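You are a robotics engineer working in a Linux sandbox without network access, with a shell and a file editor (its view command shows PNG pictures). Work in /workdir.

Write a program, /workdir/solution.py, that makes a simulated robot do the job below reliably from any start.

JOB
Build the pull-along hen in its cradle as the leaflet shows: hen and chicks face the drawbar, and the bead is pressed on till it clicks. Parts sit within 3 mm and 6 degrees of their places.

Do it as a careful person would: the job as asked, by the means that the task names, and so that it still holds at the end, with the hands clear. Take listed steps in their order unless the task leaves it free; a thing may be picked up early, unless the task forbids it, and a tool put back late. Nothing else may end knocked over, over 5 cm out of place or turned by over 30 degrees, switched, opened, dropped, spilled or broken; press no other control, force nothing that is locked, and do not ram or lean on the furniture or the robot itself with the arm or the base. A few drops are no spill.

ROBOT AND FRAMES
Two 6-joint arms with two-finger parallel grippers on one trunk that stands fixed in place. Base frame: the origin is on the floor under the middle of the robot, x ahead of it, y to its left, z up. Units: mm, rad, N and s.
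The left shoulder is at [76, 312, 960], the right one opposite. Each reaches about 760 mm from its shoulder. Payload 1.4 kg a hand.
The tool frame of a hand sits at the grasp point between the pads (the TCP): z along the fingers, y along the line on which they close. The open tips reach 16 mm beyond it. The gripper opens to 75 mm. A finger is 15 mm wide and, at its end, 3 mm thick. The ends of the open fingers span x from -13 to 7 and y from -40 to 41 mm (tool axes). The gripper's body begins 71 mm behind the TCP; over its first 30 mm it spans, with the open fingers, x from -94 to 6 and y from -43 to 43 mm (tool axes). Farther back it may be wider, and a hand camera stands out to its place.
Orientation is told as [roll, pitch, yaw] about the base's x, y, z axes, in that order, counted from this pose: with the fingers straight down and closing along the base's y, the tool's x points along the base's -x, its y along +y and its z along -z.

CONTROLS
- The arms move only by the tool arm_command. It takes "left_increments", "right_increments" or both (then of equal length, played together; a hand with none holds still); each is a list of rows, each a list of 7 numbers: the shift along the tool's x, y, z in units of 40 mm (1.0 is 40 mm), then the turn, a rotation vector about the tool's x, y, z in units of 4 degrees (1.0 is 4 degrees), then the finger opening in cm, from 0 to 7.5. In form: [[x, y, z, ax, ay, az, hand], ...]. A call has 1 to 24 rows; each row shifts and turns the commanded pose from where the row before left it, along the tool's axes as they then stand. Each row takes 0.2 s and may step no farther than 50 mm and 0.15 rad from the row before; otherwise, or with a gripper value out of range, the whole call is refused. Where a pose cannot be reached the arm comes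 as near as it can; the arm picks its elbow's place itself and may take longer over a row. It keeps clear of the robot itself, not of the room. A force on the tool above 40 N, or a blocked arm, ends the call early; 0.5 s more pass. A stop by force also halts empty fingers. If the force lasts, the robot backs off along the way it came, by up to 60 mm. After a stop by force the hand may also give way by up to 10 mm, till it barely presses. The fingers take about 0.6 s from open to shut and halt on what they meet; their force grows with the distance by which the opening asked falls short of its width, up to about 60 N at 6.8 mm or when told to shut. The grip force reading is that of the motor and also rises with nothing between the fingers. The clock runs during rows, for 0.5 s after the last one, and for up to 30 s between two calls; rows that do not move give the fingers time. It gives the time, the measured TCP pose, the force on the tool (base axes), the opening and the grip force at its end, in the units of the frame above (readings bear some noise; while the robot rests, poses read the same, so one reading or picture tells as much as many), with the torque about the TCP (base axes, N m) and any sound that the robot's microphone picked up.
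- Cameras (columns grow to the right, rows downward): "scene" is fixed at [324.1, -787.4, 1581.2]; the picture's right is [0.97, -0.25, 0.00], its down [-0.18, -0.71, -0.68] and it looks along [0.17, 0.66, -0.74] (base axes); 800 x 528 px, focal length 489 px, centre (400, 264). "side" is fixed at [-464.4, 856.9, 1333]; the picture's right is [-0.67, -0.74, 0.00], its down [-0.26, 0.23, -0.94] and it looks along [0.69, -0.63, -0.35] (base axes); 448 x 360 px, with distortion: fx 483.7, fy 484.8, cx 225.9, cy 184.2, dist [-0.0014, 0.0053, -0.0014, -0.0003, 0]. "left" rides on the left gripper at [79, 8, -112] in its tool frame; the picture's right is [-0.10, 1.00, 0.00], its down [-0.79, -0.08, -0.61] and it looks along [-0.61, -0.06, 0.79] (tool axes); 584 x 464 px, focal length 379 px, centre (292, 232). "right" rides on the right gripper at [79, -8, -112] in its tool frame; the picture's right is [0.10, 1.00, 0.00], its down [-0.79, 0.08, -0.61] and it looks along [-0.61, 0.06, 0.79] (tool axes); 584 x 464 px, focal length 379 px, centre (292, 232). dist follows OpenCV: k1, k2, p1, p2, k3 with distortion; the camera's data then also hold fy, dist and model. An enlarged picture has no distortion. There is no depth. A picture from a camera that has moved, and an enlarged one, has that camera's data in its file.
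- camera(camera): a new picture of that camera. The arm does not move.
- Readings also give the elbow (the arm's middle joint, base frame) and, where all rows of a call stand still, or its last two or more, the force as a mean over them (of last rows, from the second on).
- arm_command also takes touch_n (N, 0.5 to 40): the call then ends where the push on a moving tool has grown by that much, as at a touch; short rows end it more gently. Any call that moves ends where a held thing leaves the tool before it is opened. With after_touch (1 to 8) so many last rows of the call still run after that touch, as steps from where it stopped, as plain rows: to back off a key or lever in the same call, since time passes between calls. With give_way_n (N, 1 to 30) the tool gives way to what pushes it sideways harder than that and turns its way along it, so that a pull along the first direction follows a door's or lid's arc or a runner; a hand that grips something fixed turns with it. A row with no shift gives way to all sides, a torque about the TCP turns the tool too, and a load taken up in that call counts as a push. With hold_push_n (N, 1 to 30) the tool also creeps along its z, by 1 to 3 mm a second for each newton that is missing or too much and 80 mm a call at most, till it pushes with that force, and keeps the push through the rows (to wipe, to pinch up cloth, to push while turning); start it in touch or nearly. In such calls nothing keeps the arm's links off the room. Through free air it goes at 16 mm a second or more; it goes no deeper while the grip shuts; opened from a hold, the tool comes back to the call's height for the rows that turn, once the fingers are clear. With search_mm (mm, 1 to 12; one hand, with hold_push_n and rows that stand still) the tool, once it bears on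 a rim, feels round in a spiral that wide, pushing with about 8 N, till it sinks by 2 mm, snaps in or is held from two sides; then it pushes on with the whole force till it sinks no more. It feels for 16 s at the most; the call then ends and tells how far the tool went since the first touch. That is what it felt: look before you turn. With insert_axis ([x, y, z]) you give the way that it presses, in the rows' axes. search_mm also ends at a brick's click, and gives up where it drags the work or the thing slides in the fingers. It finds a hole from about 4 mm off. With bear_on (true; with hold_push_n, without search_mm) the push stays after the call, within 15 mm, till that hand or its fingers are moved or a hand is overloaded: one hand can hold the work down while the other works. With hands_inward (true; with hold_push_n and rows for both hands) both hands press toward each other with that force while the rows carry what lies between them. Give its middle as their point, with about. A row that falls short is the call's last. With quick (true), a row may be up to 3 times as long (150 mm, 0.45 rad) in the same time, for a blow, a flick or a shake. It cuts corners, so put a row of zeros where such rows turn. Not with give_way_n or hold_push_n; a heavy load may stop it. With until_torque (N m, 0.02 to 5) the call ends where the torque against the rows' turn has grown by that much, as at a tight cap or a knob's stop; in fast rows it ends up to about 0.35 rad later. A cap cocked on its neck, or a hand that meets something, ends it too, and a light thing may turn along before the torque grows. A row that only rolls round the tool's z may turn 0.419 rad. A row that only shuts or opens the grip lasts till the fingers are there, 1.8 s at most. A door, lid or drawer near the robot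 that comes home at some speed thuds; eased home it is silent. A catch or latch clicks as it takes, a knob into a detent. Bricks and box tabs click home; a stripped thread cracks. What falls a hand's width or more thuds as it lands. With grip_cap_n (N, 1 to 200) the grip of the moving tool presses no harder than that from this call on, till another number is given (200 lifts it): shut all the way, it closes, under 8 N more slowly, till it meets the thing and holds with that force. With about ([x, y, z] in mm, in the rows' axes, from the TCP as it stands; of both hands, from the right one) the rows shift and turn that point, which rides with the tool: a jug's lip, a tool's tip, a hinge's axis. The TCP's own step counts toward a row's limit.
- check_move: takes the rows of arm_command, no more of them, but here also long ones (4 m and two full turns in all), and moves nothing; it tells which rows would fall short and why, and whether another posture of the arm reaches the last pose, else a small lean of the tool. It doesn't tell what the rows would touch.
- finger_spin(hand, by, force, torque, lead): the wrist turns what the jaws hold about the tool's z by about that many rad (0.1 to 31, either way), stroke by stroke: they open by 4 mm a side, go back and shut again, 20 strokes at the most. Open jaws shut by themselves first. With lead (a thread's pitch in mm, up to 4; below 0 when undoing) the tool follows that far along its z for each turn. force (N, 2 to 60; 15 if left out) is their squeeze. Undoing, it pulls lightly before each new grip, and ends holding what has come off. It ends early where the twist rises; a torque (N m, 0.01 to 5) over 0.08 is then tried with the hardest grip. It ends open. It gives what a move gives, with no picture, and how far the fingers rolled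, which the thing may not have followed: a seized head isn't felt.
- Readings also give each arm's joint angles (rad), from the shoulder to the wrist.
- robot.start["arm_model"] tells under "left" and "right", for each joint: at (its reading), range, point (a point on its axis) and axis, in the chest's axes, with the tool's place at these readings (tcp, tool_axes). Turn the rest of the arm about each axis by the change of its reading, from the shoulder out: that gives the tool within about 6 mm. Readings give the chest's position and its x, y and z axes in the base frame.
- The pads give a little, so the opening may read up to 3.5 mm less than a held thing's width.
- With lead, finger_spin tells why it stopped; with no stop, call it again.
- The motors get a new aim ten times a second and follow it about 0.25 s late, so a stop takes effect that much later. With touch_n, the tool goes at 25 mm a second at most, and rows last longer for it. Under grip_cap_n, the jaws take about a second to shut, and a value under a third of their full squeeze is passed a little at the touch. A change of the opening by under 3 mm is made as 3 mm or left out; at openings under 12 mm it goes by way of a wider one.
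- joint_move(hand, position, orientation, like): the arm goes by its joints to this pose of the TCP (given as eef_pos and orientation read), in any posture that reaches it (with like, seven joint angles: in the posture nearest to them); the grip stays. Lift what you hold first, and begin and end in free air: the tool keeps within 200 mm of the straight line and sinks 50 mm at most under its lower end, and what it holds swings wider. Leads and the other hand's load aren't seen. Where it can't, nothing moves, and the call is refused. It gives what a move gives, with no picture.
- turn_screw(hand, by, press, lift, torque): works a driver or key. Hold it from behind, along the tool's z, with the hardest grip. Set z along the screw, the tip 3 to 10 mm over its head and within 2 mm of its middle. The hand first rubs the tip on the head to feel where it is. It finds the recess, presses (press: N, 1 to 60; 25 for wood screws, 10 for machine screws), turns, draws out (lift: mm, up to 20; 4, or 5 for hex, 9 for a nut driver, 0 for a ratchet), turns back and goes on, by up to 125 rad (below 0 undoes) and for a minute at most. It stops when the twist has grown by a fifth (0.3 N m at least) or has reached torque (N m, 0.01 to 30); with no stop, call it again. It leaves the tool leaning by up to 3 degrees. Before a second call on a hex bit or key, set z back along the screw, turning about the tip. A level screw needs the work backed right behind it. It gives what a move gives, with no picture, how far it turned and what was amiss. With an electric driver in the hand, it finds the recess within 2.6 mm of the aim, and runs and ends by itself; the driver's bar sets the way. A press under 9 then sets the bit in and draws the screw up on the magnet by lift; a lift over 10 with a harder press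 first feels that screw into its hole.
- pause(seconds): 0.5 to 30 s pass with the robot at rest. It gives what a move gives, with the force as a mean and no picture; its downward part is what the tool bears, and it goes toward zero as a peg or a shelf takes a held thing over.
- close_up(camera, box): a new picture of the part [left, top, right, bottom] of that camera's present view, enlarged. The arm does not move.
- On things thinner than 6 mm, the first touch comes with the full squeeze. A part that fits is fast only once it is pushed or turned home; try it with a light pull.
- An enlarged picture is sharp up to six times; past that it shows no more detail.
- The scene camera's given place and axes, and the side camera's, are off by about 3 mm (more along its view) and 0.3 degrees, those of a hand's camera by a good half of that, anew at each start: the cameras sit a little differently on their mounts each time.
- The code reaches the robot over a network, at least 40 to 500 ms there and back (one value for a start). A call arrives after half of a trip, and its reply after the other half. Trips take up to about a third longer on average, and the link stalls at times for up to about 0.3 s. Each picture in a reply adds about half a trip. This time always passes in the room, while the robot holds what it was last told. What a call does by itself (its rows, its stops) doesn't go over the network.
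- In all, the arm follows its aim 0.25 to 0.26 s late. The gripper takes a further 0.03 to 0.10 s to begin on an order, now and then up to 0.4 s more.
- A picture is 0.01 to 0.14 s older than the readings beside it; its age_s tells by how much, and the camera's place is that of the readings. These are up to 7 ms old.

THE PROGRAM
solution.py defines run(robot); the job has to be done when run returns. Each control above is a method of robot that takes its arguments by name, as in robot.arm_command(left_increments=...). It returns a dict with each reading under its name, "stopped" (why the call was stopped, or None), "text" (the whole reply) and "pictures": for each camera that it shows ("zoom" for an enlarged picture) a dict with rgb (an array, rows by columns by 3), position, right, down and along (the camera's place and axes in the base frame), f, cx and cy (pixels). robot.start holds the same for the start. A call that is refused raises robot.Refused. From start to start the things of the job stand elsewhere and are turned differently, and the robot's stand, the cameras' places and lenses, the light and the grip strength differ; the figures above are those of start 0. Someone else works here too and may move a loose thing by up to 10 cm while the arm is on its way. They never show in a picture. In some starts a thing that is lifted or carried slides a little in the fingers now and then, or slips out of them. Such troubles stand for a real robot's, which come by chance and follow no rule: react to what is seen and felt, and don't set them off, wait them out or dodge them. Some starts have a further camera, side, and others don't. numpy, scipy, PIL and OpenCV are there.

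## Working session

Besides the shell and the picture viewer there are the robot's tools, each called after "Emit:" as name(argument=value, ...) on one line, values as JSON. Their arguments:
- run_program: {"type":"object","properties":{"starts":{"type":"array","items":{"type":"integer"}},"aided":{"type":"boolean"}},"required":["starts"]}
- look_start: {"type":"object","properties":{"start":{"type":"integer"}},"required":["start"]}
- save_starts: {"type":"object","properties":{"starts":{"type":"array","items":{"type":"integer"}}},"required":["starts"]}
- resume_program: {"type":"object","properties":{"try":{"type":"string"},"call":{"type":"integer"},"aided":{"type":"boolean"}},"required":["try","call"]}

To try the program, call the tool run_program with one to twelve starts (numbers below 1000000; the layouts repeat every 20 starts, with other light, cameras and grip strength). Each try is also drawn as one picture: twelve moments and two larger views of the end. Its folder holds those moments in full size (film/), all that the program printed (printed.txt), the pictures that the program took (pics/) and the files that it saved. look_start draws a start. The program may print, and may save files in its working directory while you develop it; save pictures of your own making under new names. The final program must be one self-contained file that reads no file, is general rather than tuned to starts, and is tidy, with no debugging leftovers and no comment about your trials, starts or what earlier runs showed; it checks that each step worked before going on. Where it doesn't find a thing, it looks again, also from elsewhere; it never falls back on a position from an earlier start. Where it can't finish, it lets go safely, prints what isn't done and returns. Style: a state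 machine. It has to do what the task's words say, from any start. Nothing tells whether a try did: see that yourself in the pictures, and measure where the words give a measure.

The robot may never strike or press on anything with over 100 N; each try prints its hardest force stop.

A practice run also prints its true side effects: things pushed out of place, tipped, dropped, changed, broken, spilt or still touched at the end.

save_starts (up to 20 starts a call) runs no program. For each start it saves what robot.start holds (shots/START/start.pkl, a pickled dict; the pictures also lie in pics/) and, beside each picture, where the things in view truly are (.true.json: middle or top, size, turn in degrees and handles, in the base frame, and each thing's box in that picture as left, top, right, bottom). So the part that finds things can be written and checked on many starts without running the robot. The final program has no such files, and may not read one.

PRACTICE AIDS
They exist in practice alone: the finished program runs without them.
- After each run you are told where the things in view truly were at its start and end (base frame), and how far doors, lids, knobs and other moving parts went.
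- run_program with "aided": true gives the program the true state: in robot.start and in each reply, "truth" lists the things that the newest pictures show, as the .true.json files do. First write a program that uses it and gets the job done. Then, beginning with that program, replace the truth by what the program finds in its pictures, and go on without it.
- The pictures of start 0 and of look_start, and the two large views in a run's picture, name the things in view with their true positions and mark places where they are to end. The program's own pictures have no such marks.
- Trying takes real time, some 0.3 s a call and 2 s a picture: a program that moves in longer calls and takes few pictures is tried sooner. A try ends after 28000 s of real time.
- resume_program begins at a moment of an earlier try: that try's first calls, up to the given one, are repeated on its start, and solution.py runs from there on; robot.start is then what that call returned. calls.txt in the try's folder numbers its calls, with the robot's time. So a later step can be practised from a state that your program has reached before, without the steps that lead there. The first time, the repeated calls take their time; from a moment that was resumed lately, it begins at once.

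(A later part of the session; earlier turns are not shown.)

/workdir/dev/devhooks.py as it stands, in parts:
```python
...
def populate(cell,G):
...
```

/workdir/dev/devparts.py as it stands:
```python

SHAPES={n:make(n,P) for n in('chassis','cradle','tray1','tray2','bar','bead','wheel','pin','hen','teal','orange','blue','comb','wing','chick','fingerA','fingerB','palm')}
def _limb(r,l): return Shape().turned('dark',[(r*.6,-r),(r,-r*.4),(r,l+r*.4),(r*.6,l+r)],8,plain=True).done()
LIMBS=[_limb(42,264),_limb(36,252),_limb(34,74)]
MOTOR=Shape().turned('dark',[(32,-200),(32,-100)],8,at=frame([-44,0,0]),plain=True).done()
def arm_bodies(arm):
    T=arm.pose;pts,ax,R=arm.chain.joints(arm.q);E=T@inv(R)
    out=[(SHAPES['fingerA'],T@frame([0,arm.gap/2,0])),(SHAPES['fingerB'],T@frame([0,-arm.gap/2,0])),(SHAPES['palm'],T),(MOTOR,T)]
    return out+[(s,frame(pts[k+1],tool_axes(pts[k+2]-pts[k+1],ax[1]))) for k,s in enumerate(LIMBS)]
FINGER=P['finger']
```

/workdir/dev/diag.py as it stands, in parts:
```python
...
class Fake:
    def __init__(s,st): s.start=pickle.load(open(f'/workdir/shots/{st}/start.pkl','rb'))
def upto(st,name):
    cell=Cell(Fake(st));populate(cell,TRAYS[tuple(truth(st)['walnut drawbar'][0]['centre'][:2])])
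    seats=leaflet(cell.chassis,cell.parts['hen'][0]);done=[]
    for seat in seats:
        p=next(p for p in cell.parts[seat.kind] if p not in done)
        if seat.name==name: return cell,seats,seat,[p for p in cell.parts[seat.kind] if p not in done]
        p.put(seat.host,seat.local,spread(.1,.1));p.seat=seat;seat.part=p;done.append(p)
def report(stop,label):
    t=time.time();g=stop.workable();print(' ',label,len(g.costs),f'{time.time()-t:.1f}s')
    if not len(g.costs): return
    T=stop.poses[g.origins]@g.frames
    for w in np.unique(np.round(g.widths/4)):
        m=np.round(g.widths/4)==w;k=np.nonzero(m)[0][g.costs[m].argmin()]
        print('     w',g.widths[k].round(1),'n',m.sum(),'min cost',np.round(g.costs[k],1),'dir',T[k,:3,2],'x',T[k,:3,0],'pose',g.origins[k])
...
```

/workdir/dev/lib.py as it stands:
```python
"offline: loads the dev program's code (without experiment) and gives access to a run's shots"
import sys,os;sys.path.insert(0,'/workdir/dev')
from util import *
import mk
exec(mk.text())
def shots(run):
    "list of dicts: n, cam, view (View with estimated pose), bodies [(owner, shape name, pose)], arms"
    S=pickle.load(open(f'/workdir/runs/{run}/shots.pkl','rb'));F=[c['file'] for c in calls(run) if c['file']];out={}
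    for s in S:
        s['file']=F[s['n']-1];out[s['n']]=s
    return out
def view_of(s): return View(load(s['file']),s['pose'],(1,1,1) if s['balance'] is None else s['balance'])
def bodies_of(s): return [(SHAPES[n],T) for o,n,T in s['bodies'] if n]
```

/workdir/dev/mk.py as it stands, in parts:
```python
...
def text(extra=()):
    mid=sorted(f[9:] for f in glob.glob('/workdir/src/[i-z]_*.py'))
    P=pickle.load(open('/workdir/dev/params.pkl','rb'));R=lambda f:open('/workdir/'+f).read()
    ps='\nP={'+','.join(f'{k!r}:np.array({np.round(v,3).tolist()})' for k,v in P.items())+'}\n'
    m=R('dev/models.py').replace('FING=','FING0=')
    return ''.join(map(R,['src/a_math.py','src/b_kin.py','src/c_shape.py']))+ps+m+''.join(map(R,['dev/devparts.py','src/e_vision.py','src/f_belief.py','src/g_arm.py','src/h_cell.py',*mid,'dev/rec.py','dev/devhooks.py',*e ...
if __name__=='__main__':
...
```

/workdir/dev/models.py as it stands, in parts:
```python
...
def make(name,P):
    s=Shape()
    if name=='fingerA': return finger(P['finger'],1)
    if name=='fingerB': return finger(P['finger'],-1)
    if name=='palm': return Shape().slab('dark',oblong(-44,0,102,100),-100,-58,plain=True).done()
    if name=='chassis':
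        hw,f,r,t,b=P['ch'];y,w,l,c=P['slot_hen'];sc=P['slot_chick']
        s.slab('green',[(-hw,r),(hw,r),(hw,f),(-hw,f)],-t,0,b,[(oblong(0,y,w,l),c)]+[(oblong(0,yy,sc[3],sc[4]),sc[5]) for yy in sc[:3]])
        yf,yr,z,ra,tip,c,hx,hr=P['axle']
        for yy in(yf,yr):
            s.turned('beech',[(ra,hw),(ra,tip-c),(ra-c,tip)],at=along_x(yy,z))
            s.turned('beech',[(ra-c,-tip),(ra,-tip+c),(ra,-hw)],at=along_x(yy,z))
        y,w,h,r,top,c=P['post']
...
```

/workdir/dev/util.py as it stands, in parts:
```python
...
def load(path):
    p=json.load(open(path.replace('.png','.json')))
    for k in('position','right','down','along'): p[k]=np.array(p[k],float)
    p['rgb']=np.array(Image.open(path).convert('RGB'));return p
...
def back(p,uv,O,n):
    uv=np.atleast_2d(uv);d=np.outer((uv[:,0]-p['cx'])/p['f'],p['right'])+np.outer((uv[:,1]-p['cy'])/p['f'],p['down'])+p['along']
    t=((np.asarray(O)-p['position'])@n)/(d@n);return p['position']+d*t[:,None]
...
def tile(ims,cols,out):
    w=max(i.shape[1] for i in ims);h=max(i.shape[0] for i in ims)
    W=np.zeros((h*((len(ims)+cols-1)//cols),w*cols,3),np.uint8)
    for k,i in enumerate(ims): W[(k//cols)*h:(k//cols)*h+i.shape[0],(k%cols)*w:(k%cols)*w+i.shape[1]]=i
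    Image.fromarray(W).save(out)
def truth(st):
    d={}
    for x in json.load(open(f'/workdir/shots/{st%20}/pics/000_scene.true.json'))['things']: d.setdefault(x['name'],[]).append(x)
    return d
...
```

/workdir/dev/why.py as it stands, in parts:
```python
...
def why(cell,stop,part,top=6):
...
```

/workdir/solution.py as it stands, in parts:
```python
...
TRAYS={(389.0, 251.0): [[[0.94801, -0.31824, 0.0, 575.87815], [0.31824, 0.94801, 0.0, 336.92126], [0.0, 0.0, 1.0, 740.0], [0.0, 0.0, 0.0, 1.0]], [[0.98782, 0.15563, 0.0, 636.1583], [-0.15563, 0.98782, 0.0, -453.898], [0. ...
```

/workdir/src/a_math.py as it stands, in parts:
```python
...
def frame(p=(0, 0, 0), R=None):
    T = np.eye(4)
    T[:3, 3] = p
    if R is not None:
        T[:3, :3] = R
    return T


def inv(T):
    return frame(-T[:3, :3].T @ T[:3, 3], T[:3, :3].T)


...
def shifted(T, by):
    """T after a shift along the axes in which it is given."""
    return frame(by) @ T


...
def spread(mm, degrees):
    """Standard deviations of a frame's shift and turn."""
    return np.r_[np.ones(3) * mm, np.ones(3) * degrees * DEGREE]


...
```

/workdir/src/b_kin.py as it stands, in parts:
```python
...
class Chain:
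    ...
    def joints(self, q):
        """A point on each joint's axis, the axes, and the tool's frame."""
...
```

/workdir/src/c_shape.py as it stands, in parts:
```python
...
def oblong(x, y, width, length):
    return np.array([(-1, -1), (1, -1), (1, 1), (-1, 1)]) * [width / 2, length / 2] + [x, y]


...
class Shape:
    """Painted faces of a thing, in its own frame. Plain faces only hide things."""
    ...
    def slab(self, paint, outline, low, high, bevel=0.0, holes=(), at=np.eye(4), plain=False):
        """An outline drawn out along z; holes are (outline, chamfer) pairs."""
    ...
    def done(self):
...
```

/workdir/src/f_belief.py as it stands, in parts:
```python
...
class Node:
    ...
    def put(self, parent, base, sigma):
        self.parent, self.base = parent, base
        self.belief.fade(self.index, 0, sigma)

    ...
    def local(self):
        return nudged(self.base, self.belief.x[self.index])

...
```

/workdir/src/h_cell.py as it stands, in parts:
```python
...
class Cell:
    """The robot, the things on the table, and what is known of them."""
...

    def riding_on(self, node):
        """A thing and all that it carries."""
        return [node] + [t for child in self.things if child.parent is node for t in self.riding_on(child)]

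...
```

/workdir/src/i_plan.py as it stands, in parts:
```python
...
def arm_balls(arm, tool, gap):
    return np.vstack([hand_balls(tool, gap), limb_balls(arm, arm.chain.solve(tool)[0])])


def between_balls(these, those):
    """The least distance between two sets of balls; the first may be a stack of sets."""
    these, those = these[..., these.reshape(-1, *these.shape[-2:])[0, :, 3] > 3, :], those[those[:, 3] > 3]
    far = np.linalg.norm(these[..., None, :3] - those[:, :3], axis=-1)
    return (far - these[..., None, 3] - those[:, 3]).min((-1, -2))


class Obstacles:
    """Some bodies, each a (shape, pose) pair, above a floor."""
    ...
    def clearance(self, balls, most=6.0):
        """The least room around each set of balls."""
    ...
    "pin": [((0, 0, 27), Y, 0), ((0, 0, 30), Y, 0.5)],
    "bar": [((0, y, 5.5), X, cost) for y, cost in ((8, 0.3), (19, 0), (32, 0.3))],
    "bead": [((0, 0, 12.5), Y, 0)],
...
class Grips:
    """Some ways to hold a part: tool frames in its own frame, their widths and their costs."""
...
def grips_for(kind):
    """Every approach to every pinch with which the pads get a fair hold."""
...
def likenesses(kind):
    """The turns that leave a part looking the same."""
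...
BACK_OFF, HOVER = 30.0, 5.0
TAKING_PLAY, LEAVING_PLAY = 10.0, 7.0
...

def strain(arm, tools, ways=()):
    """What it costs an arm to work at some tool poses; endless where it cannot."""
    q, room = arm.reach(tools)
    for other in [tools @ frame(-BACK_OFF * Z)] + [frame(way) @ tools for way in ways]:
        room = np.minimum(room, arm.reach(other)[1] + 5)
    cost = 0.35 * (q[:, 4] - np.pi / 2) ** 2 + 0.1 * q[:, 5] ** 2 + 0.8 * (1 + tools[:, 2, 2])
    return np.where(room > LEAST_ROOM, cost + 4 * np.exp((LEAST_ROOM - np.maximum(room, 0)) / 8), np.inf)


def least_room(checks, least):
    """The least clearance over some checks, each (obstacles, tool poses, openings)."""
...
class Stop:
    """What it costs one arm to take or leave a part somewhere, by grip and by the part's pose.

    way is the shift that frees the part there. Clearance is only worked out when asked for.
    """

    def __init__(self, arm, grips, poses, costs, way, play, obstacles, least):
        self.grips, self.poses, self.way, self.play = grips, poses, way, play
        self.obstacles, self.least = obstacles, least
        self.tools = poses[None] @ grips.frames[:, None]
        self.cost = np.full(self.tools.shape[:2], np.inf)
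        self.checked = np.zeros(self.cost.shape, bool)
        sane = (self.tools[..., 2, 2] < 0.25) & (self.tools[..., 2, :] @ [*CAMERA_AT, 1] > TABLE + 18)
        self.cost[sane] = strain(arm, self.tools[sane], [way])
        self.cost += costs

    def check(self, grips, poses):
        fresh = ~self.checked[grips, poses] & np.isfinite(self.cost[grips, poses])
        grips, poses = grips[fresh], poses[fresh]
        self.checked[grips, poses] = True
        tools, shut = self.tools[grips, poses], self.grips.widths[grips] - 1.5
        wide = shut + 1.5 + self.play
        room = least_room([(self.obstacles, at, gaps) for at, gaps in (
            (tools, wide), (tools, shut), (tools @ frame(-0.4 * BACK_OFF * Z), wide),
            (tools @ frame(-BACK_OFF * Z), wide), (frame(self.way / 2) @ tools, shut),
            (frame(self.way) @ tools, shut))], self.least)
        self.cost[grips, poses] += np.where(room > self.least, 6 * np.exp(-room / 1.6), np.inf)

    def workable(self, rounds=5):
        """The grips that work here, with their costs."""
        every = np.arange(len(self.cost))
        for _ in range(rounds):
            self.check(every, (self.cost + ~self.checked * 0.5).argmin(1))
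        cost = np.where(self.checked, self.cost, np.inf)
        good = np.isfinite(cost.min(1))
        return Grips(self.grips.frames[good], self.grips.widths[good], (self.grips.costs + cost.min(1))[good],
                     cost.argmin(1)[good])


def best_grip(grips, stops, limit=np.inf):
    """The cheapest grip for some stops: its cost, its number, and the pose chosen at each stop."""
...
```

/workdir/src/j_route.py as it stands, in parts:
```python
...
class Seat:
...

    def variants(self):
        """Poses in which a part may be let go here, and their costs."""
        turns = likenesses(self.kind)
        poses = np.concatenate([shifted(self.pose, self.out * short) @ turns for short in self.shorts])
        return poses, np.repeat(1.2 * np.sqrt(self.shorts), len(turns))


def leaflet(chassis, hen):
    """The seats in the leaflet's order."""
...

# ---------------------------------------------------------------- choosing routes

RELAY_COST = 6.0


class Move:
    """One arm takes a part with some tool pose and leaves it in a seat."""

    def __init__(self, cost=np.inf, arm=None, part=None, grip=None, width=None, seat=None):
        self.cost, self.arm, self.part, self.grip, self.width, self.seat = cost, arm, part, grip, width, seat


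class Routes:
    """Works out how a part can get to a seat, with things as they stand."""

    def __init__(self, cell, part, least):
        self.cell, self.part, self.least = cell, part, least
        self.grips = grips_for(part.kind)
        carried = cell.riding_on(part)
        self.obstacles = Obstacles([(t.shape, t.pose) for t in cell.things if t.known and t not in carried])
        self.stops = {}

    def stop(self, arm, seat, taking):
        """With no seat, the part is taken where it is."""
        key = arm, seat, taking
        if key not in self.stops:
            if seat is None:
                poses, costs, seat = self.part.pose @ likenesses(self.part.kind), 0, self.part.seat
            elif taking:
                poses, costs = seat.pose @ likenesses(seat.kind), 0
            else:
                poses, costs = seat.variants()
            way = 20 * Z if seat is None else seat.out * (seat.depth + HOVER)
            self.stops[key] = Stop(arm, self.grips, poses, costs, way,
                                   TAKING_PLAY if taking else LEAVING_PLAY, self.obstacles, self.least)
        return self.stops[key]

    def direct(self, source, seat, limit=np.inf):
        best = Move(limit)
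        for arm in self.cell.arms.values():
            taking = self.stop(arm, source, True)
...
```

```bash
cd /workdir && python3 - <<'E'
s=open('src/j_route.py').read()
s=s[:s.index('# ---------------------------------------------------------------- choosing routes')]+'''# ---------------------------------------------------------------- choosing routes

RELAY_COST, HANDOVER_COST, FAIR_COST = 6.0, 5.0, 13.0


@lru_cache(None)
def hand_as_obstacle(gap):
    return Obstacles(hand_bodies(np.eye(4), gap), floor=-np.inf)


def room_between_hands(relative, giver_widths, taker_widths):
    """Clearance while one hand comes in and the other leaves; relative is the taker seen from the giver."""
    room = np.zeros(len(relative))
    for width in np.unique(np.round(giver_widths)):
        chosen = np.round(giver_widths) == width
        tools, shut = relative[chosen], taker_widths[chosen] - 1.5
        holding, leaving = hand_as_obstacle(width - 1.5), hand_as_obstacle(width + LEAVING_PLAY)
        room[chosen] = least_room(
            [(holding, tools, shut)]
            + [(holding, tools @ frame(-back * Z), shut + 1.5 + TAKING_PLAY) for back in (0, 12, BACK_OFF)]
            + [(leaving, frame(back * Z) @ tools, shut) for back in (0, 12, BACK_OFF)], 1.5)
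    return room


def handovers(giver, holds, taker, wanted, kind, obstacles, most):
    """Grips among the wanted ones to which a part can be passed from one of the holds.

    Their origins are the number of the hold and the giver's tool pose for it.
    """
    random, count = np.random.default_rng(0), 60000
    found = []
    if len(holds.costs) and len(wanted.costs):
        tools = np.tile(np.eye(4), (count // 4, 1, 1))
        tools[:, :3, :3] = Rotation.random(len(tools), random_state=0).as_matrix()
        tools[:, :3, 3] = random.uniform([400, -140, 840], [480, 100, 930], (len(tools), 3))
        effort = strain(giver, tools) + (tools[:, 2, 3] - 840) / 90
        easy = np.nonzero((effort < 3) & (tools[:, 2, 2] < 0.3))[0]
        at = random.choice(easy, count)
        odds = [np.exp(-(g.costs - g.costs.min()) / 2) for g in (holds, wanted)]
        hold, want = (random.choice(len(p), count, p=p / p.sum()) for p in odds)
        frames = random.choice(likenesses(kind), count) @ wanted.frames[want]
        relative = np.linalg.inv(holds.frames)[hold] @ frames
        cost = holds.costs[hold] + wanted.costs[want] + effort[at] + strain(taker, tools[at] @ relative)
        order = np.argsort(cost)[:np.isfinite(cost).sum()][:3000]
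        room = room_between_hands(relative[order], holds.widths[hold[order]], wanted.widths[want[order]])
        cost[order] += np.where(room > 1.5, 8 * np.exp(-room / 2.5), np.inf)
        for k in sorted(order[room > 1.5], key=cost.__getitem__)[:6 * most + 60]:
            balls = [arm_balls(giver, tools[at[k]], holds.widths[hold[k]] + LEAVING_PLAY),
                     arm_balls(taker, tools[at[k]] @ relative[k], wanted.widths[want[k]] + TAKING_PLAY)]
            if (min(obstacles.clearance(b, 20) for b in balls) > 15
                    and between_balls(*(b[b[:, 3] > 20] for b in balls)) > 15):
                found.append((frames[k], wanted.widths[want[k]], cost[k] + HANDOVER_COST, (hold[k], tools[at[k]])))
            if len(found) == most:
                break
    return Grips(*zip(*found)) if found else Grips([], [], [])


class Move:
    """The next thing to do with a part, and the cost of the whole route that it begins.

    The arm takes the part with this grip: where it lies, or from the other hand, which first goes to
    the meeting pose. With no grip, the arm holds the part and leaves it at this pose in the seat.
    """

    def __init__(self, cost=np.inf, arm=None, grip=None, width=None, meeting=None, seat=None, pose=None):
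        self.cost, self.arm, self.grip, self.width = cost, arm, grip, width
        self.meeting, self.seat, self.pose = meeting, seat, pose


class Routes:
    """Works out how a part can get to a seat, with things as they stand."""

    def __init__(self, cell, part, least):
        self.cell, self.part, self.least = cell, part, least
        self.grips = grips_for(part.kind)
        carried = cell.riding_on(part)
        self.obstacles = Obstacles([(t.shape, t.pose) for t in cell.things if t.known and t not in carried])
        self.holder = part.parent if isinstance(part.parent, Arm) else None
        if self.holder:
            self.hold = Grips([inv(part.local)], [self.holder.gap + 1.5], [0.0])

    @lru_cache(None)
    def taking(self, arm, seat=None):
        """With no seat, the part is taken where it is."""
        pose, seat = (seat.pose, seat) if seat else (self.part.pose, self.part.seat)
        way = 20 * Z if seat is None else seat.way_from(pose)
        return Stop(arm, self.grips, pose @ likenesses(self.part.kind), 0, way[None], TAKING_PLAY,
                    self.obstacles, self.least)

    @lru_cache(None)
    def leaving(self, arm, seat, grips):
        poses, costs = seat.variants()
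        return Stop(arm, grips, poses, costs, seat.way_from(poses), LEAVING_PLAY, self.obstacles, self.least)

    def carried(self, source, seat, limit):
        """The best way for one arm to take the part and leave it in a seat."""
        best = Move(limit)
        for arm in self.cell.arms.values():
            if self.holder is arm and source is None:
                stop = self.leaving(arm, seat, self.hold)
                cost, _, poses = best_grip(self.hold, [stop], limit)
                if np.isfinite(cost):
                    best = Move(cost, arm, seat=seat, pose=inv(seat.pose) @ stop.poses[poses[0]])
            elif (source or not self.holder) and np.isfinite(self.taking(arm, source).cost).any():
                stops = [self.taking(arm, source), self.leaving(arm, seat, self.grips)]
                cost, grip, poses = best_grip(self.grips, stops, best.cost)
                if cost < best.cost:
                    best = Move(cost, arm, likenesses(self.part.kind)[poses[0]] @ self.grips.frames[grip],
                                self.grips.widths[grip])
        return best if best.arm else Move()

    def relayed(self, relay, seat, limit):
        """The same by way of another seat."""
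        onward = self.carried(relay, seat, limit - RELAY_COST)
        move = self.carried(None, relay, limit - RELAY_COST - onward.cost) if onward.arm else onward
        move.cost += onward.cost + RELAY_COST
        return move

    def passed(self, giver, seat, twice):
        """The same from hand to hand, once or there and back."""
        kind, taker = self.part.kind, self.cell.other(giver)
        holds = self.hold if self.holder else self.taking(giver).workable()
        if not len(holds.costs):
            return Move()
        finish = self.leaving(giver if twice else taker, seat, self.grips).workable()
        if twice:
            first = handovers(giver, holds, taker, self.grips, kind, self.obstacles, 80)
            last = handovers(taker, first, giver, finish, kind, self.obstacles, 1)
        else:
            first = last = handovers(giver, holds, taker, finish, kind, self.obstacles, 1)
        if not len(last.costs):
            return Move()
        k = last.origins[0][0] if twice else 0
        hold, meeting = first.origins[k]
        if self.holder:
            return Move(last.costs[0], taker, first.frames[k], first.widths[k], meeting)
        return Move(last.costs[0], giver, likenesses(kind)[holds.origins[hold]] @ holds.frames[hold],
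                    holds.widths[hold])

    def first_move(self, seat, relays, limit=np.inf):
        """Longer routes are only looked into while no short one comes at a fair cost."""
        givers = [self.holder] if self.holder else self.cell.arms.values()
        best = self.carried(None, seat, limit)
        for relay in relays:
            if best.cost > FAIR_COST:
                best = min(best, self.relayed(relay, seat, min(best.cost, limit)), key=cost_of)
        for twice in (False, True):
            if min(best.cost, limit) > FAIR_COST + (1 + twice) * HANDOVER_COST:
                best = min([best] + [self.passed(giver, seat, twice) for giver in givers], key=cost_of)
        return best


def cost_of(move):
    return move.cost
'''
s=s.replace('''    def variants(self):''','''    def way_from(self, poses):
        """The shift that takes a part from some pose in this seat to just outside it."""
        short = (poses[..., :3, 3] - self.pose[:3, 3]) @ self.out
        return np.multiply.outer(np.maximum(self.depth - short, 0) + HOVER, self.out)

    def variants(self):''')
open('src/j_route.py','w').write(s)

s=open('src/i_plan.py').read()
s=s.replace('''def strain(arm, tools, ways=()):''','''def strain(arm, tools, ways=(0, 0, 0)):''').replace('''    for other in [tools @ frame(-BACK_OFF * Z)] + [frame(way) @ tools for way in ways]:''','''    for other in (tools @ frame(-BACK_OFF * Z), shifted(tools, ways)):''')
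s=s.replace("way is the shift that frees the part there.","ways are the shifts that free the part from those poses.\n   ").replace("    Clearance is only","    Clearance is only")
s=s.replace("costs, way, play, obstacles, least):\n        self.grips, self.poses, self.way, self.play = grips, poses, way, play","costs, ways, play, obstacles, least):\n        self.grips, self.poses, self.play = grips, poses, play\n        self.ways = np.broadcast_to(ways, (len(poses), 3))")
s=s.replace("strain(arm, self.tools[sane], [way])","strain(arm, self.tools[sane], self.ways[np.nonzero(sane)[1]])")
s=s.replace("(frame(self.way / 2) @ tools, shut),\n            (frame(self.way) @ tools, shut))]","(shifted(tools, self.ways[poses] / 2), shut),\n            (shifted(tools, self.ways[poses]), shut))]")
s=s.replace("rounds=5","rounds=10")
s=s.replace('''    these, those = these[..., these.reshape(-1, *these.shape[-2:])[0, :, 3] > 3, :], those[those[:, 3] > 3]
''','')
open('src/i_plan.py','w').write(s)
s=open('src/a_math.py').read()
s=s.replace('''    return frame(by) @ T
''','''    T = T.copy()
    T[..., :3, 3] += by
    return T
''')
open('src/a_math.py','w').write(s)
s=open('src/h_cell.py').read()
s=s.replace('''    def riding_on(self''','''    def other(self, arm):
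        return next(other for other in self.arms.values() if other is not arm)

    def riding_on(self''')
open('src/h_cell.py','w').write(s)
s=open('dev/devparts.py').read()
s=s.replace('''def arm_bodies(arm):
    T=arm.pose;pts,ax,R=arm.chain.joints(arm.q);E=T@inv(R)
    out=[(SHAPES['fingerA'],T@frame([0,arm.gap/2,0])),(SHAPES['fingerB'],T@frame([0,-arm.gap/2,0])),(SHAPES['palm'],T),(MOTOR,T)]
''','''LENS=Shape().slab('dark',oblong(80,0,20,36),-122,-102,plain=True).done()
def hand_bodies(T,gap):
    return [(SHAPES['fingerA'],T@frame([0,gap/2,0])),(SHAPES['fingerB'],T@frame([0,-gap/2,0])),(SHAPES['palm'],T),(MOTOR,T),(LENS,T)]
def arm_bodies(arm):
    pts,ax,R=arm.chain.joints(arm.q);out=hand_bodies(arm.pose,arm.gap)[:-1]
''')
open('dev/devparts.py','w').write(s)
s=open('dev/models.py').read()
s=s.replace("oblong(-44,0,102,100),-100,-58","oblong(-44,0,100,86),-101,-62")
open('dev/models.py','w').write(s)
E
cat > dev/plantest.py <<'E'
from lib import *
class Fake:
    def __init__(s,st): s.start=pickle.load(open(f'/workdir/shots/{st}/start.pkl','rb'))
V='-v' in sys.argv
for st in [int(a) for a in sys.argv[1:] if a[0]!='-']:
    cell=Cell(Fake(st));populate(cell,TRAYS[tuple(truth(st)['walnut drawbar'][0]['centre'][:2])]);T0=time.time()
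    seats=leaflet(cell.chassis,cell.parts['hen'][0]);done=[];line=[]
    for seat in seats:
        part=None;word='';c0=None
        for step in range(9):
            t=time.time();best=Move()
            relays=[s for s in seats if s.kind==seat.kind and s.part is None and s is not seat]
            for p in ([part] if part else [p for p in cell.parts[seat.kind] if p not in done]):
                m=Routes(cell,p,.4).first_move(seat,relays,best.cost)
                if m.cost<best.cost: best,who=m,p
            c0=c0 or best.cost
            if not best.arm:
                word+='!!';part=part or next(p for p in cell.parts[seat.kind] if p not in done);best=Move(0,cell.arms['left'],seat=seat,pose=np.eye(4));who=part
            part=who;a=best.arm
            if best.grip is not None:
                T=part.pose@best.grip if best.meeting is None else best.meeting@part.local@best.grip
                word+=a.side[0].upper();a.gap=best.width-1.5;part.put(a,inv(best.grip),spread(.1,.1))
                if part.seat: part.seat.part=None
                part.seat=None;what='take' if best.meeting is None else 'pass'
            else:
                T=best.seat.pose@best.pose@inv(part.local);sh=np.linalg.norm(best.pose[:3,3]);what=f'put {best.seat.name} short {sh:.0f}';word+='.' if sh<2 else f'({sh:.0f})'
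                part.put(best.seat.host,best.seat.local@frame(R=best.pose[:3,:3]) if seat.kind!='bar' else seat.local,spread(.1,.1));part.seat=best.seat;best.seat.part=part
            if V: print(f'{seat.name:22s} {a.side:5s} {what} cost {best.cost:4.1f} w {a.gap+1.5:4.1f} at',T[:3,3].round(),'dir',T[:3,2],f'{time.time()-t:.1f}s')
            if seat.part: break
        done.append(seat.part);line.append(f'{word}{c0:.0f}')
    print(st,' '.join(line),f'{time.time()-T0:.0f}s',flush=True)
E
cd dev; python3 plantest.py 0 -v
```

```text
rear right wheel       left  take cost 10.7 w 56.0 at [598. 245. 779.] dir [ 0.47  0.16 -0.87] 16.0s
rear right wheel       left  put front left wheel short 0 cost  9.7 w 56.0 at [500.   8. 792.] dir [ 0.5  -0.   -0.87] 3.7s
rear right wheel       right take cost  3.4 w 56.0 at [504.   8. 801.] dir [ 0.54  0.   -0.84] 1.8s
rear right wheel       right put rear right wheel short 0 cost  0.7 w 56.0 at [ 589. -208.  801.] dir [ 0.54  0.   -0.84] 0.0s
rear left wheel        left  take cost  2.3 w 56.0 at [567. 334. 776.] dir [ 0.82  0.28 -0.5 ] 4.1s
rear left wheel        left  put rear left wheel short 0 cost  1.1 w 56.0 at [ 498. -205.  787.] dir [ 0.87 -0.43 -0.25] 0.0s
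front right wheel      left  take cost  6.5 w 56.0 at [637. 358. 786.] dir [ 0.67  0.23 -0.71] 3.5s
front right wheel      left  put front right wheel short 2 cost  4.3 w 56.0 at [589.   8. 799.] dir [ 0.71  0.   -0.71] 0.0s
front left wheel       left  take cost  1.4 w 56.0 at [665. 268. 781.] dir [ 0.6   0.2  -0.78] 1.0s
front left wheel       left  put front left wheel short 0 cost  0.4 w 56.0 at [500.  10. 794.] dir [ 0.63 -0.16 -0.76] 0.0s
rear right linchpin    left  take cost 10.7 w 13.0 at [522. 246. 786.] dir [ 0.4  -0.04 -0.91] 4.3s
rear right linchpin    left  put front left linchpin short 0 cost  9.4 w 13.0 at [482.   8. 814.] dir [ 0.41 -0.   -0.91] 1.0s
rear right linchpin    right take cost  3.0 w 13.0 at [482.   8. 814.] dir [ 0.41  0.   -0.91] 0.5s
rear right linchpin    right put rear right linchpin short 0 cost  1.5 w 13.0 at [ 609. -208.  814.] dir [ 0.41  0.   -0.91] 0.0s
rear left linchpin     right take cost  2.6 w 13.0 at [537. 192. 781.] dir [ 0.5   0.71 -0.5 ] 0.8s
rear left linchpin     right put rear left linchpin short 0 cost  0.9 w 13.0 at [ 477. -210.  810.] dir [ 0.85  0.18 -0.5 ] 0.0s
front right linchpin   left  take cost  6.1 w 13.0 at [489. 336. 784.] dir [ 0.66  0.08 -0.74] 0.9s
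front right linchpin   left  put front right linchpin short 6 cost  4.7 w 13.0 at [606.   8. 818.] dir [ 0.67 -0.   -0.74] 0.0s
front left linchpin    left  take cost  1.7 w 13.0 at [507. 292. 786.] dir [ 0.4  -0.04 -0.91] 0.5s
front left linchpin    left  put front left linchpin short 0 cost  0.4 w 13.0 at [482.   8. 814.] dir [ 0.41 -0.   -0.91] 0.0s
drawbar                left  put drawbar short 0 cost  0.0 w 13.0 at [ 211. -240.   57.] dir [0. 0. 1.] 0.6s
bead                   left  take cost  1.3 w 23.0 at [406.  73. 762.] dir [ 0.33 -0.24 -0.91] 0.6s
bead                   left  put bead short 0 cost  0.4 w 23.0 at [546.  57. 828.] dir [ 0.37 -0.17 -0.91] 0.0s
hen                    right take cost  3.4 w 33.0 at [ 610. -451.  816.] dir [ 0.7  -0.11 -0.71] 1.8s
hen                    right put hen short 0 cost  0.5 w 33.0 at [523. -29. 851.] dir [ 0.71  0.   -0.71] 0.0s
right wing             right take cost 19.5 w 10.0 at [ 475. -519.  783.] dir [-0. -0. -1.] 6.8s
right wing             left  pass cost 18.6 w 34.1 at [ 393. -107.  845.] dir [ 0.59 -0.45 -0.67] 2.4s
right wing             left  put right wing short 6 cost 10.3 w 34.1 at [571. -12. 845.] dir [-0.   -0.97 -0.26] 0.0s
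left wing              right take cost 12.8 w 10.0 at [ 489. -427.  786.] dir [ 0.04  0.26 -0.97] 2.4s
left wing              left  pass cost 11.3 w 59.4 at [423. -58. 838.] dir [ 0.33 -0.77 -0.55] 1.3s
left wing              left  put left wing short 0 cost  2.2 w 59.4 at [521. -29. 851.] dir [ 1.   -0.01 -0.05] 0.0s
blue feather           right take cost  3.2 w 21.1 at [ 544. -517.  793.] dir [ 0.68  0.52 -0.52] 0.6s
blue feather           right put blue feather short 0 cost  0.7 w 21.1 at [543. -92. 906.] dir [ 0.59  0.62 -0.52] 0.0s
orange feather         right take cost 18.1 w 21.2 at [ 557. -443.  803.] dir [ 0.63  0.19 -0.76] 2.9s
orange feather         left  pass cost 16.6 w  9.8 at [438. -32. 861.] dir [-0.27 -0.71 -0.65] 2.2s
orange feather         right pass cost  8.2 w  9.8 at [454.   5. 863.] dir [ 0.58  0.74 -0.34] 1.2s
orange feather         right put orange feather short 0 cost  1.2 w  9.8 at [550. -73. 921.] dir [ 0.    0.81 -0.59] 0.0s
teal feather           right take cost 20.5 w 21.1 at [ 571. -367.  807.] dir [ 0.26 -0.04 -0.97] 2.8s
teal feather           left  pass cost 18.8 w  9.8 at [433.  24. 847.] dir [-0.05 -0.58 -0.82] 1.8s
teal feather           right pass cost 11.2 w  9.8 at [381. -24. 876.] dir [ 0.53  0.81 -0.25] 0.5s
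teal feather           right put teal feather short 0 cost  3.3 w  9.8 at [550. -46. 921.] dir [ 0.    0.78 -0.63] 0.0s
comb                   right take cost  5.3 w  9.8 at [ 499. -368.  784.] dir [ 0.09  0.58 -0.81] 0.3s
comb                   right put comb short 0 cost  4.1 w  9.8 at [550.  -2. 941.] dir [ 0.    0.59 -0.81] 0.0s
first chick            right take cost  0.9 w 14.2 at [ 410. -482.  804.] dir [ 0.04  0.26 -0.97] 0.7s
first chick            right put first chick short 0 cost  0.6 w 14.2 at [ 550. -142.  839.] dir [ 0.    0.26 -0.97] 0.0s
second chick           right take cost  0.9 w 14.2 at [ 421. -415.  804.] dir [ 0.03  0.21 -0.98] 0.2s
second chick           right put second chick short 0 cost  0.6 w 14.2 at [ 550. -191.  839.] dir [ 0.    0.21 -0.98] 0.0s
third chick            right take cost  0.9 w 14.2 at [ 431. -347.  804.] dir [ 0.02  0.15 -0.99] 0.2s
third chick            right put third chick short 0 cost  0.6 w 14.2 at [ 550. -239.  839.] dir [ 0.    0.16 -0.99] 0.0s
0 L.R.11 L.2 L.6 L.1 L.R.11 R.3 L(6)6 L.2 !!.inf L.1 R.3 RL(6)20 RL.13 R.3 RLR.18 RLR.21 R.5 R.1 R.1 R.1 68s
```

```bash
cd /workdir && python3 - <<'E'
s=open('src/i_plan.py').read()
s=s.replace('''[((0, y, 5.5), X, cost) for y, cost in ((8, 0.3), (19, 0), (32, 0.3))],''','''[((0, y, z), X, 0.02 * abs(y - 19) + 0.4 * (z - 6)) for y in (6, 19, 32) for z in (6, 7.5, 9)],''')
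open('src/i_plan.py','w').write(s)
E
cd dev; (OMP_NUM_THREADS=1 python3 plantest.py 0 1 2 3 4 5 6 7 8 9 > /tmp/p1.txt 2>&1 &) ; (OMP_NUM_THREADS=1 python3 plantest.py 10 11 12 13 14 15 16 17 18 19 > /tmp/p2.txt 2>&1 &) ; sleep 5
sed -n 1,60p ../runs/010_start7/log.txt | cut -c1-220
```

```text
    #1 left chassis exp 177 cnt 174 sup 0.96 d [-2.67  1.24  6.86 -1.24  0.53  0.23] sd [0.42 0.17 0.39] 0.1s
    #1 left tray1 exp 138 cnt 139 sup 1.00 d [ 0.38  0.21  0.4   0.16 -0.14  0.17] sd [0.44 0.13 0.52] 0.1s
    #1 left tray2 exp 29 cnt 29 sup 0.91 d [ 0.19 -0.01  0.31 -0.05  0.01  0.04] sd [0.68 0.98 0.72] 0.0s
    #2 left chassis exp 122 cnt 117 sup 0.99 d [-1.53 -4.5   2.16 -0.16 -0.03 -0.34] sd [0.55 0.41 0.64] 0.1s
    #2 left tray1 exp 366 cnt 368 sup 1.00 d [ 0.17 -0.25  0.42  0.11 -0.09 -0.03] sd [0.11 0.06 0.14] 0.1s
    #2 left tray2 exp 0 cnt 0 sup 0.00 d [0. 0. 0. 0. 0. 0.] sd [1.86 1.07 1.15] 0.0s
    #3 left chassis exp 13 cnt 13 sup 1.00 d [ 0.29  2.25 -2.47  0.16 -0.    0.04] sd [1.33 2.16 1.14] 0.1s
    #3 left tray1 exp 386 cnt 379 sup 0.97 d [-0.43  5.26 -0.92  0.08 -0.11  0.05] sd [0.05 0.11 0.1 ] 0.2s
    #3 left tray2 exp 0 cnt 0 sup 0.00 d [0. 0. 0. 0. 0. 0.] sd [2.11 1.09 1.41] 0.1s
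    #4 right chassis exp 265 cnt 249 sup 0.96 d [ 2.81 -0.97 -0.9  -1.32 -0.    0.82] sd [0.23 0.09 0.21] 0.1s
    #4 right tray1 exp 94 cnt 88 sup 0.98 d [-0.44  0.09  0.08  0.01 -0.06  0.08] sd [0.38 0.38 0.39] 0.1s
    #4 right tray2 exp 0 cnt 0 sup 0.00 d [0. 0. 0. 0. 0. 0.] sd [1.7  1.07 0.95] 0.0s
    #5 right chassis exp 85 cnt 86 sup 0.97 d [-2.92  5.64  0.76  0.28  0.09  0.37] sd [0.9  0.77 0.9 ] 0.0s
    #5 right tray1 exp 0 cnt 0 sup 0.00 d [ 0.  0.  0.  0.  0. -0.] sd [1.84 0.96 2.2 ] 0.0s
    #5 right tray2 exp 426 cnt 411 sup 0.97 d [ 0.37  0.15 -0.15  0.02 -0.02 -0.03] sd [0.1  0.14 0.2 ] 0.1s
    #6 right chassis exp 23 cnt 23 sup 0.96 d [ 1.04 -1.13 -0.56 -0.03 -0.04 -0.08] sd [1.69 1.79 1.25] 0.1s
    #6 right tray1 exp 0 cnt 0 sup 0.00 d [ 0.  0.  0. -0.  0. -0.] sd [6.97 3.25 4.99] 0.1s
    #6 right tray2 exp 464 cnt 443 sup 0.96 d [-1.01 -1.91  0.03 -0.1   0.22 -0.26] sd [0.07 0.1  0.15] 0.1s
===== chick
    #27 right chassis exp 115 cnt 112 sup 0.97 d [ 1.52 -1.73 -0.12  0.01 -0.03  0.05] sd [1.02 0.53 0.45] 0.0s
    #27 right tray1 exp 0 cnt 0 sup 0.00 d [ 0.  0.  0.  0.  0. -0.] sd [1.92 0.71 1.52] 0.0s
    #27 right tray2 exp 412 cnt 407 sup 0.97 d [-2.53 -1.03 -0.02  0.09  0.01 -0.23] sd [0.13 0.14 0.18] 0.1s
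    #27 right chick exp 68 cnt 64 sup 0.93 d [ 0.11  0.1  -0.05  0.16  0.06  0.16] sd [0.52 0.24 0.34] 0.0s
room 108.64365678342243
at grasp (array([ 0.28, -0.05, -0.35]), np.float64(0.5379147658692627))
    #28 right chassis exp 92 cnt 90 sup 0.99 d [ 0.38 -0.15  0.53 -0.02 -0.09  0.01] sd [0.77 0.46 0.39] 0.0s
    #28 right tray1 exp 0 cnt 0 sup 0.00 d [0. 0. 0. 0. 0. 0.] sd [1.63 0.59 1.  ] 0.0s
    #28 right tray2 exp 357 cnt 348 sup 0.96 d [-0.64 -0.26  0.1  -0.04  0.06 -0.09] sd [0.14 0.18 0.17] 0.1s
    #28 right chick exp 84 cnt 78 sup 0.94 d [ 0.04  0.14  0.28 -0.14 -0.2   0.26] sd [0.44 0.18 0.2 ] 0.0s
after look (array([ 0.39, -0.36, -1.06]), np.float64(0.6515002979069308))
gap 43.0 moved [-0.7  -0.34  0.37 -0.   -0.   -0.  ] 26.9
lifted 43.0 [-0.57 -0.58 28.53]
    #29 right chassis exp 121 cnt 121 sup 0.98 d [ 0.48 -0.05  0.61  0.04 -0.08  0.11] sd [0.67 0.36 0.36] 0.0s
    #29 right tray1 exp 0 cnt 0 sup 0.00 d [ 0.  0.  0.  0.  0. -0.] sd [1.45 0.53 0.86] 0.0s
    #29 right tray2 exp 275 cnt 262 sup 0.96 d [-0.28 -0.15  0.18 -0.01 -0.01  0.09] sd [0.13 0.16 0.16] 0.1s
    #29 right chick exp 74 cnt 63 sup 0.88 d [ 0.09 -0.51  1.2   5.55  0.44  0.15] sd [0.58 0.18 0.26] 0.0s
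in hand [-1.07  0.3   1.92  5.57  0.36  0.81]
    #32 right chassis exp 111 cnt 113 sup 0.98 d [ 0.04 -0.46 -0.8   0.07  0.09  0.05] sd [0.64 0.35 0.35] 0.0s
    #32 right tray1 exp 0 cnt 0 sup 0.00 d [ 0.  0.  0.  0. -0. -0.] sd [1.4  0.52 0.85] 0.0s
    #32 right tray2 exp 264 cnt 260 sup 0.97 d [-0.29 -0.01 -0.39  0.04  0.12  0.09] sd [0.13 0.18 0.16] 0.1s
    #32 right chick exp 70 cnt 65 sup 0.89 d [-0.04  0.01  0.14  0.03 -0.33  0.16] sd [0.49 0.16 0.22] 0.0s
pre (array([1.06, 0.78, 0.69]), np.float64(0.5967417580980229))
settled (array([-0.17, -0.04, -0.13]), np.float64(0.2550005698479273))
  in 11 miss [-0.52 -0.08  0.1 ] 0.21080045723001556 [-0.2, 0.8, 2.4] 42.7
  in 5 miss [-0.18 -0.23  0.46] 0.17349699697281976 [-1.8, 0.6, 2.4] 42.7
  in -2 miss [-0.06 -0.35  1.46] 0.19377700249708862 [-1.0, -0.5, 4.9] 42.7
    #33 right chassis exp 100 cnt 96 sup 0.96 d [ 0.03 -0.01  0.42  0.02 -0.08  0.05] sd [0.65 0.39 0.36] 0.0s
    #33 right tray1 exp 0 cnt 0 sup 0.00 d [ 0.  0.  0.  0. -0. -0.] sd [1.4  0.53 0.86] 0.0s
    #33 right tray2 exp 260 cnt 250 sup 0.97 d [-0.2  -0.06 -0.06  0.04 -0.06  0.1 ] sd [0.15 0.21 0.18] 0.1s
    #33 right chick exp 77 cnt 63 sup 0.88 d [ 0.69  0.63  0.12  0.91 -0.84  1.25] sd [0.63 0.22 0.3 ] 0.0s
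seat err [ 1.02  0.59  0.01  1.02 -1.05  1.43]
    #34 right chassis exp 111 cnt 109 sup 0.98 d [-0.22  0.48  0.47  0.01 -0.02  0.05] sd [0.63 0.35 0.35] 0.0s
    #34 right tray1 exp 0 cnt 0 sup 0.00 d [ 0.  0.  0.  0.  0. -0.] sd [1.35 0.52 0.85] 0.0s
    #34 right tray2 exp 402 cnt 388 sup 0.96 d [-0.68 -0.33  0.09  0.02 -0.02  0.02] sd [0.13 0.15 0.17] 0.1s
    #34 right chick exp 71 cnt 62 sup 0.86 d [ 0.12 -0.18 -0.04 -0.36  0.19 -1.08] sd [0.83 0.22 0.5 ] 0.0s
RESULT chick [ 0.91  0.53 -0.04  0.67 -0.86  0.37]
===== comb
    #35 right chassis exp 97 cnt 92 sup 0.98 d [ 0.77 -0.96 -0.21  0.04  0.03 -0.03] sd [0.57 0.33 0.42] 0.0s
    #35 right tray1 exp 0 cnt 0 sup 0.00 d [ 0.  0.  0.  0. -0.  0.] sd [1.23 0.51 0.9 ] 0.0s
    #35 right tray2 exp 402 cnt 393 sup 0.96 d [-0.92 -0.34 -0.35  0.03  0.07 -0.13] sd [0.09 0.09 0.11] 0.1s
```

```bash
sleep 420; cat /tmp/p1.txt /tmp/p2.txt
```

```text
10 L.R.11 L.2 L.6 L.1 R(6)5 R.2 L(6)6 L.2 L.4 L.1 R.3 RL(6)20 RL.13 R.3 R.4 R.4 R.5 R.1 R.1 R.1 79s
```

```bash
ps aux | grep plantest | head; free -m; cat /tmp/p1.txt /tmp/p2.txt; dmesg 2>/dev/null | tail -3
```

```text
agent     3707  0.0  0.0   4320  2680 ?        S    06:19   0:00 grep plantest
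               total        used        free      shared  buff/cache   available
Mem:            3984         242        3845          13          41        3742
Swap:              0           0           0
10 L.R.11 L.2 L.6 L.1 R(6)5 R.2 L(6)6 L.2 L.4 L.1 R.3 RL(6)20 RL.13 R.3 R.4 R.4 R.5 R.1 R.1 R.1 79s
```

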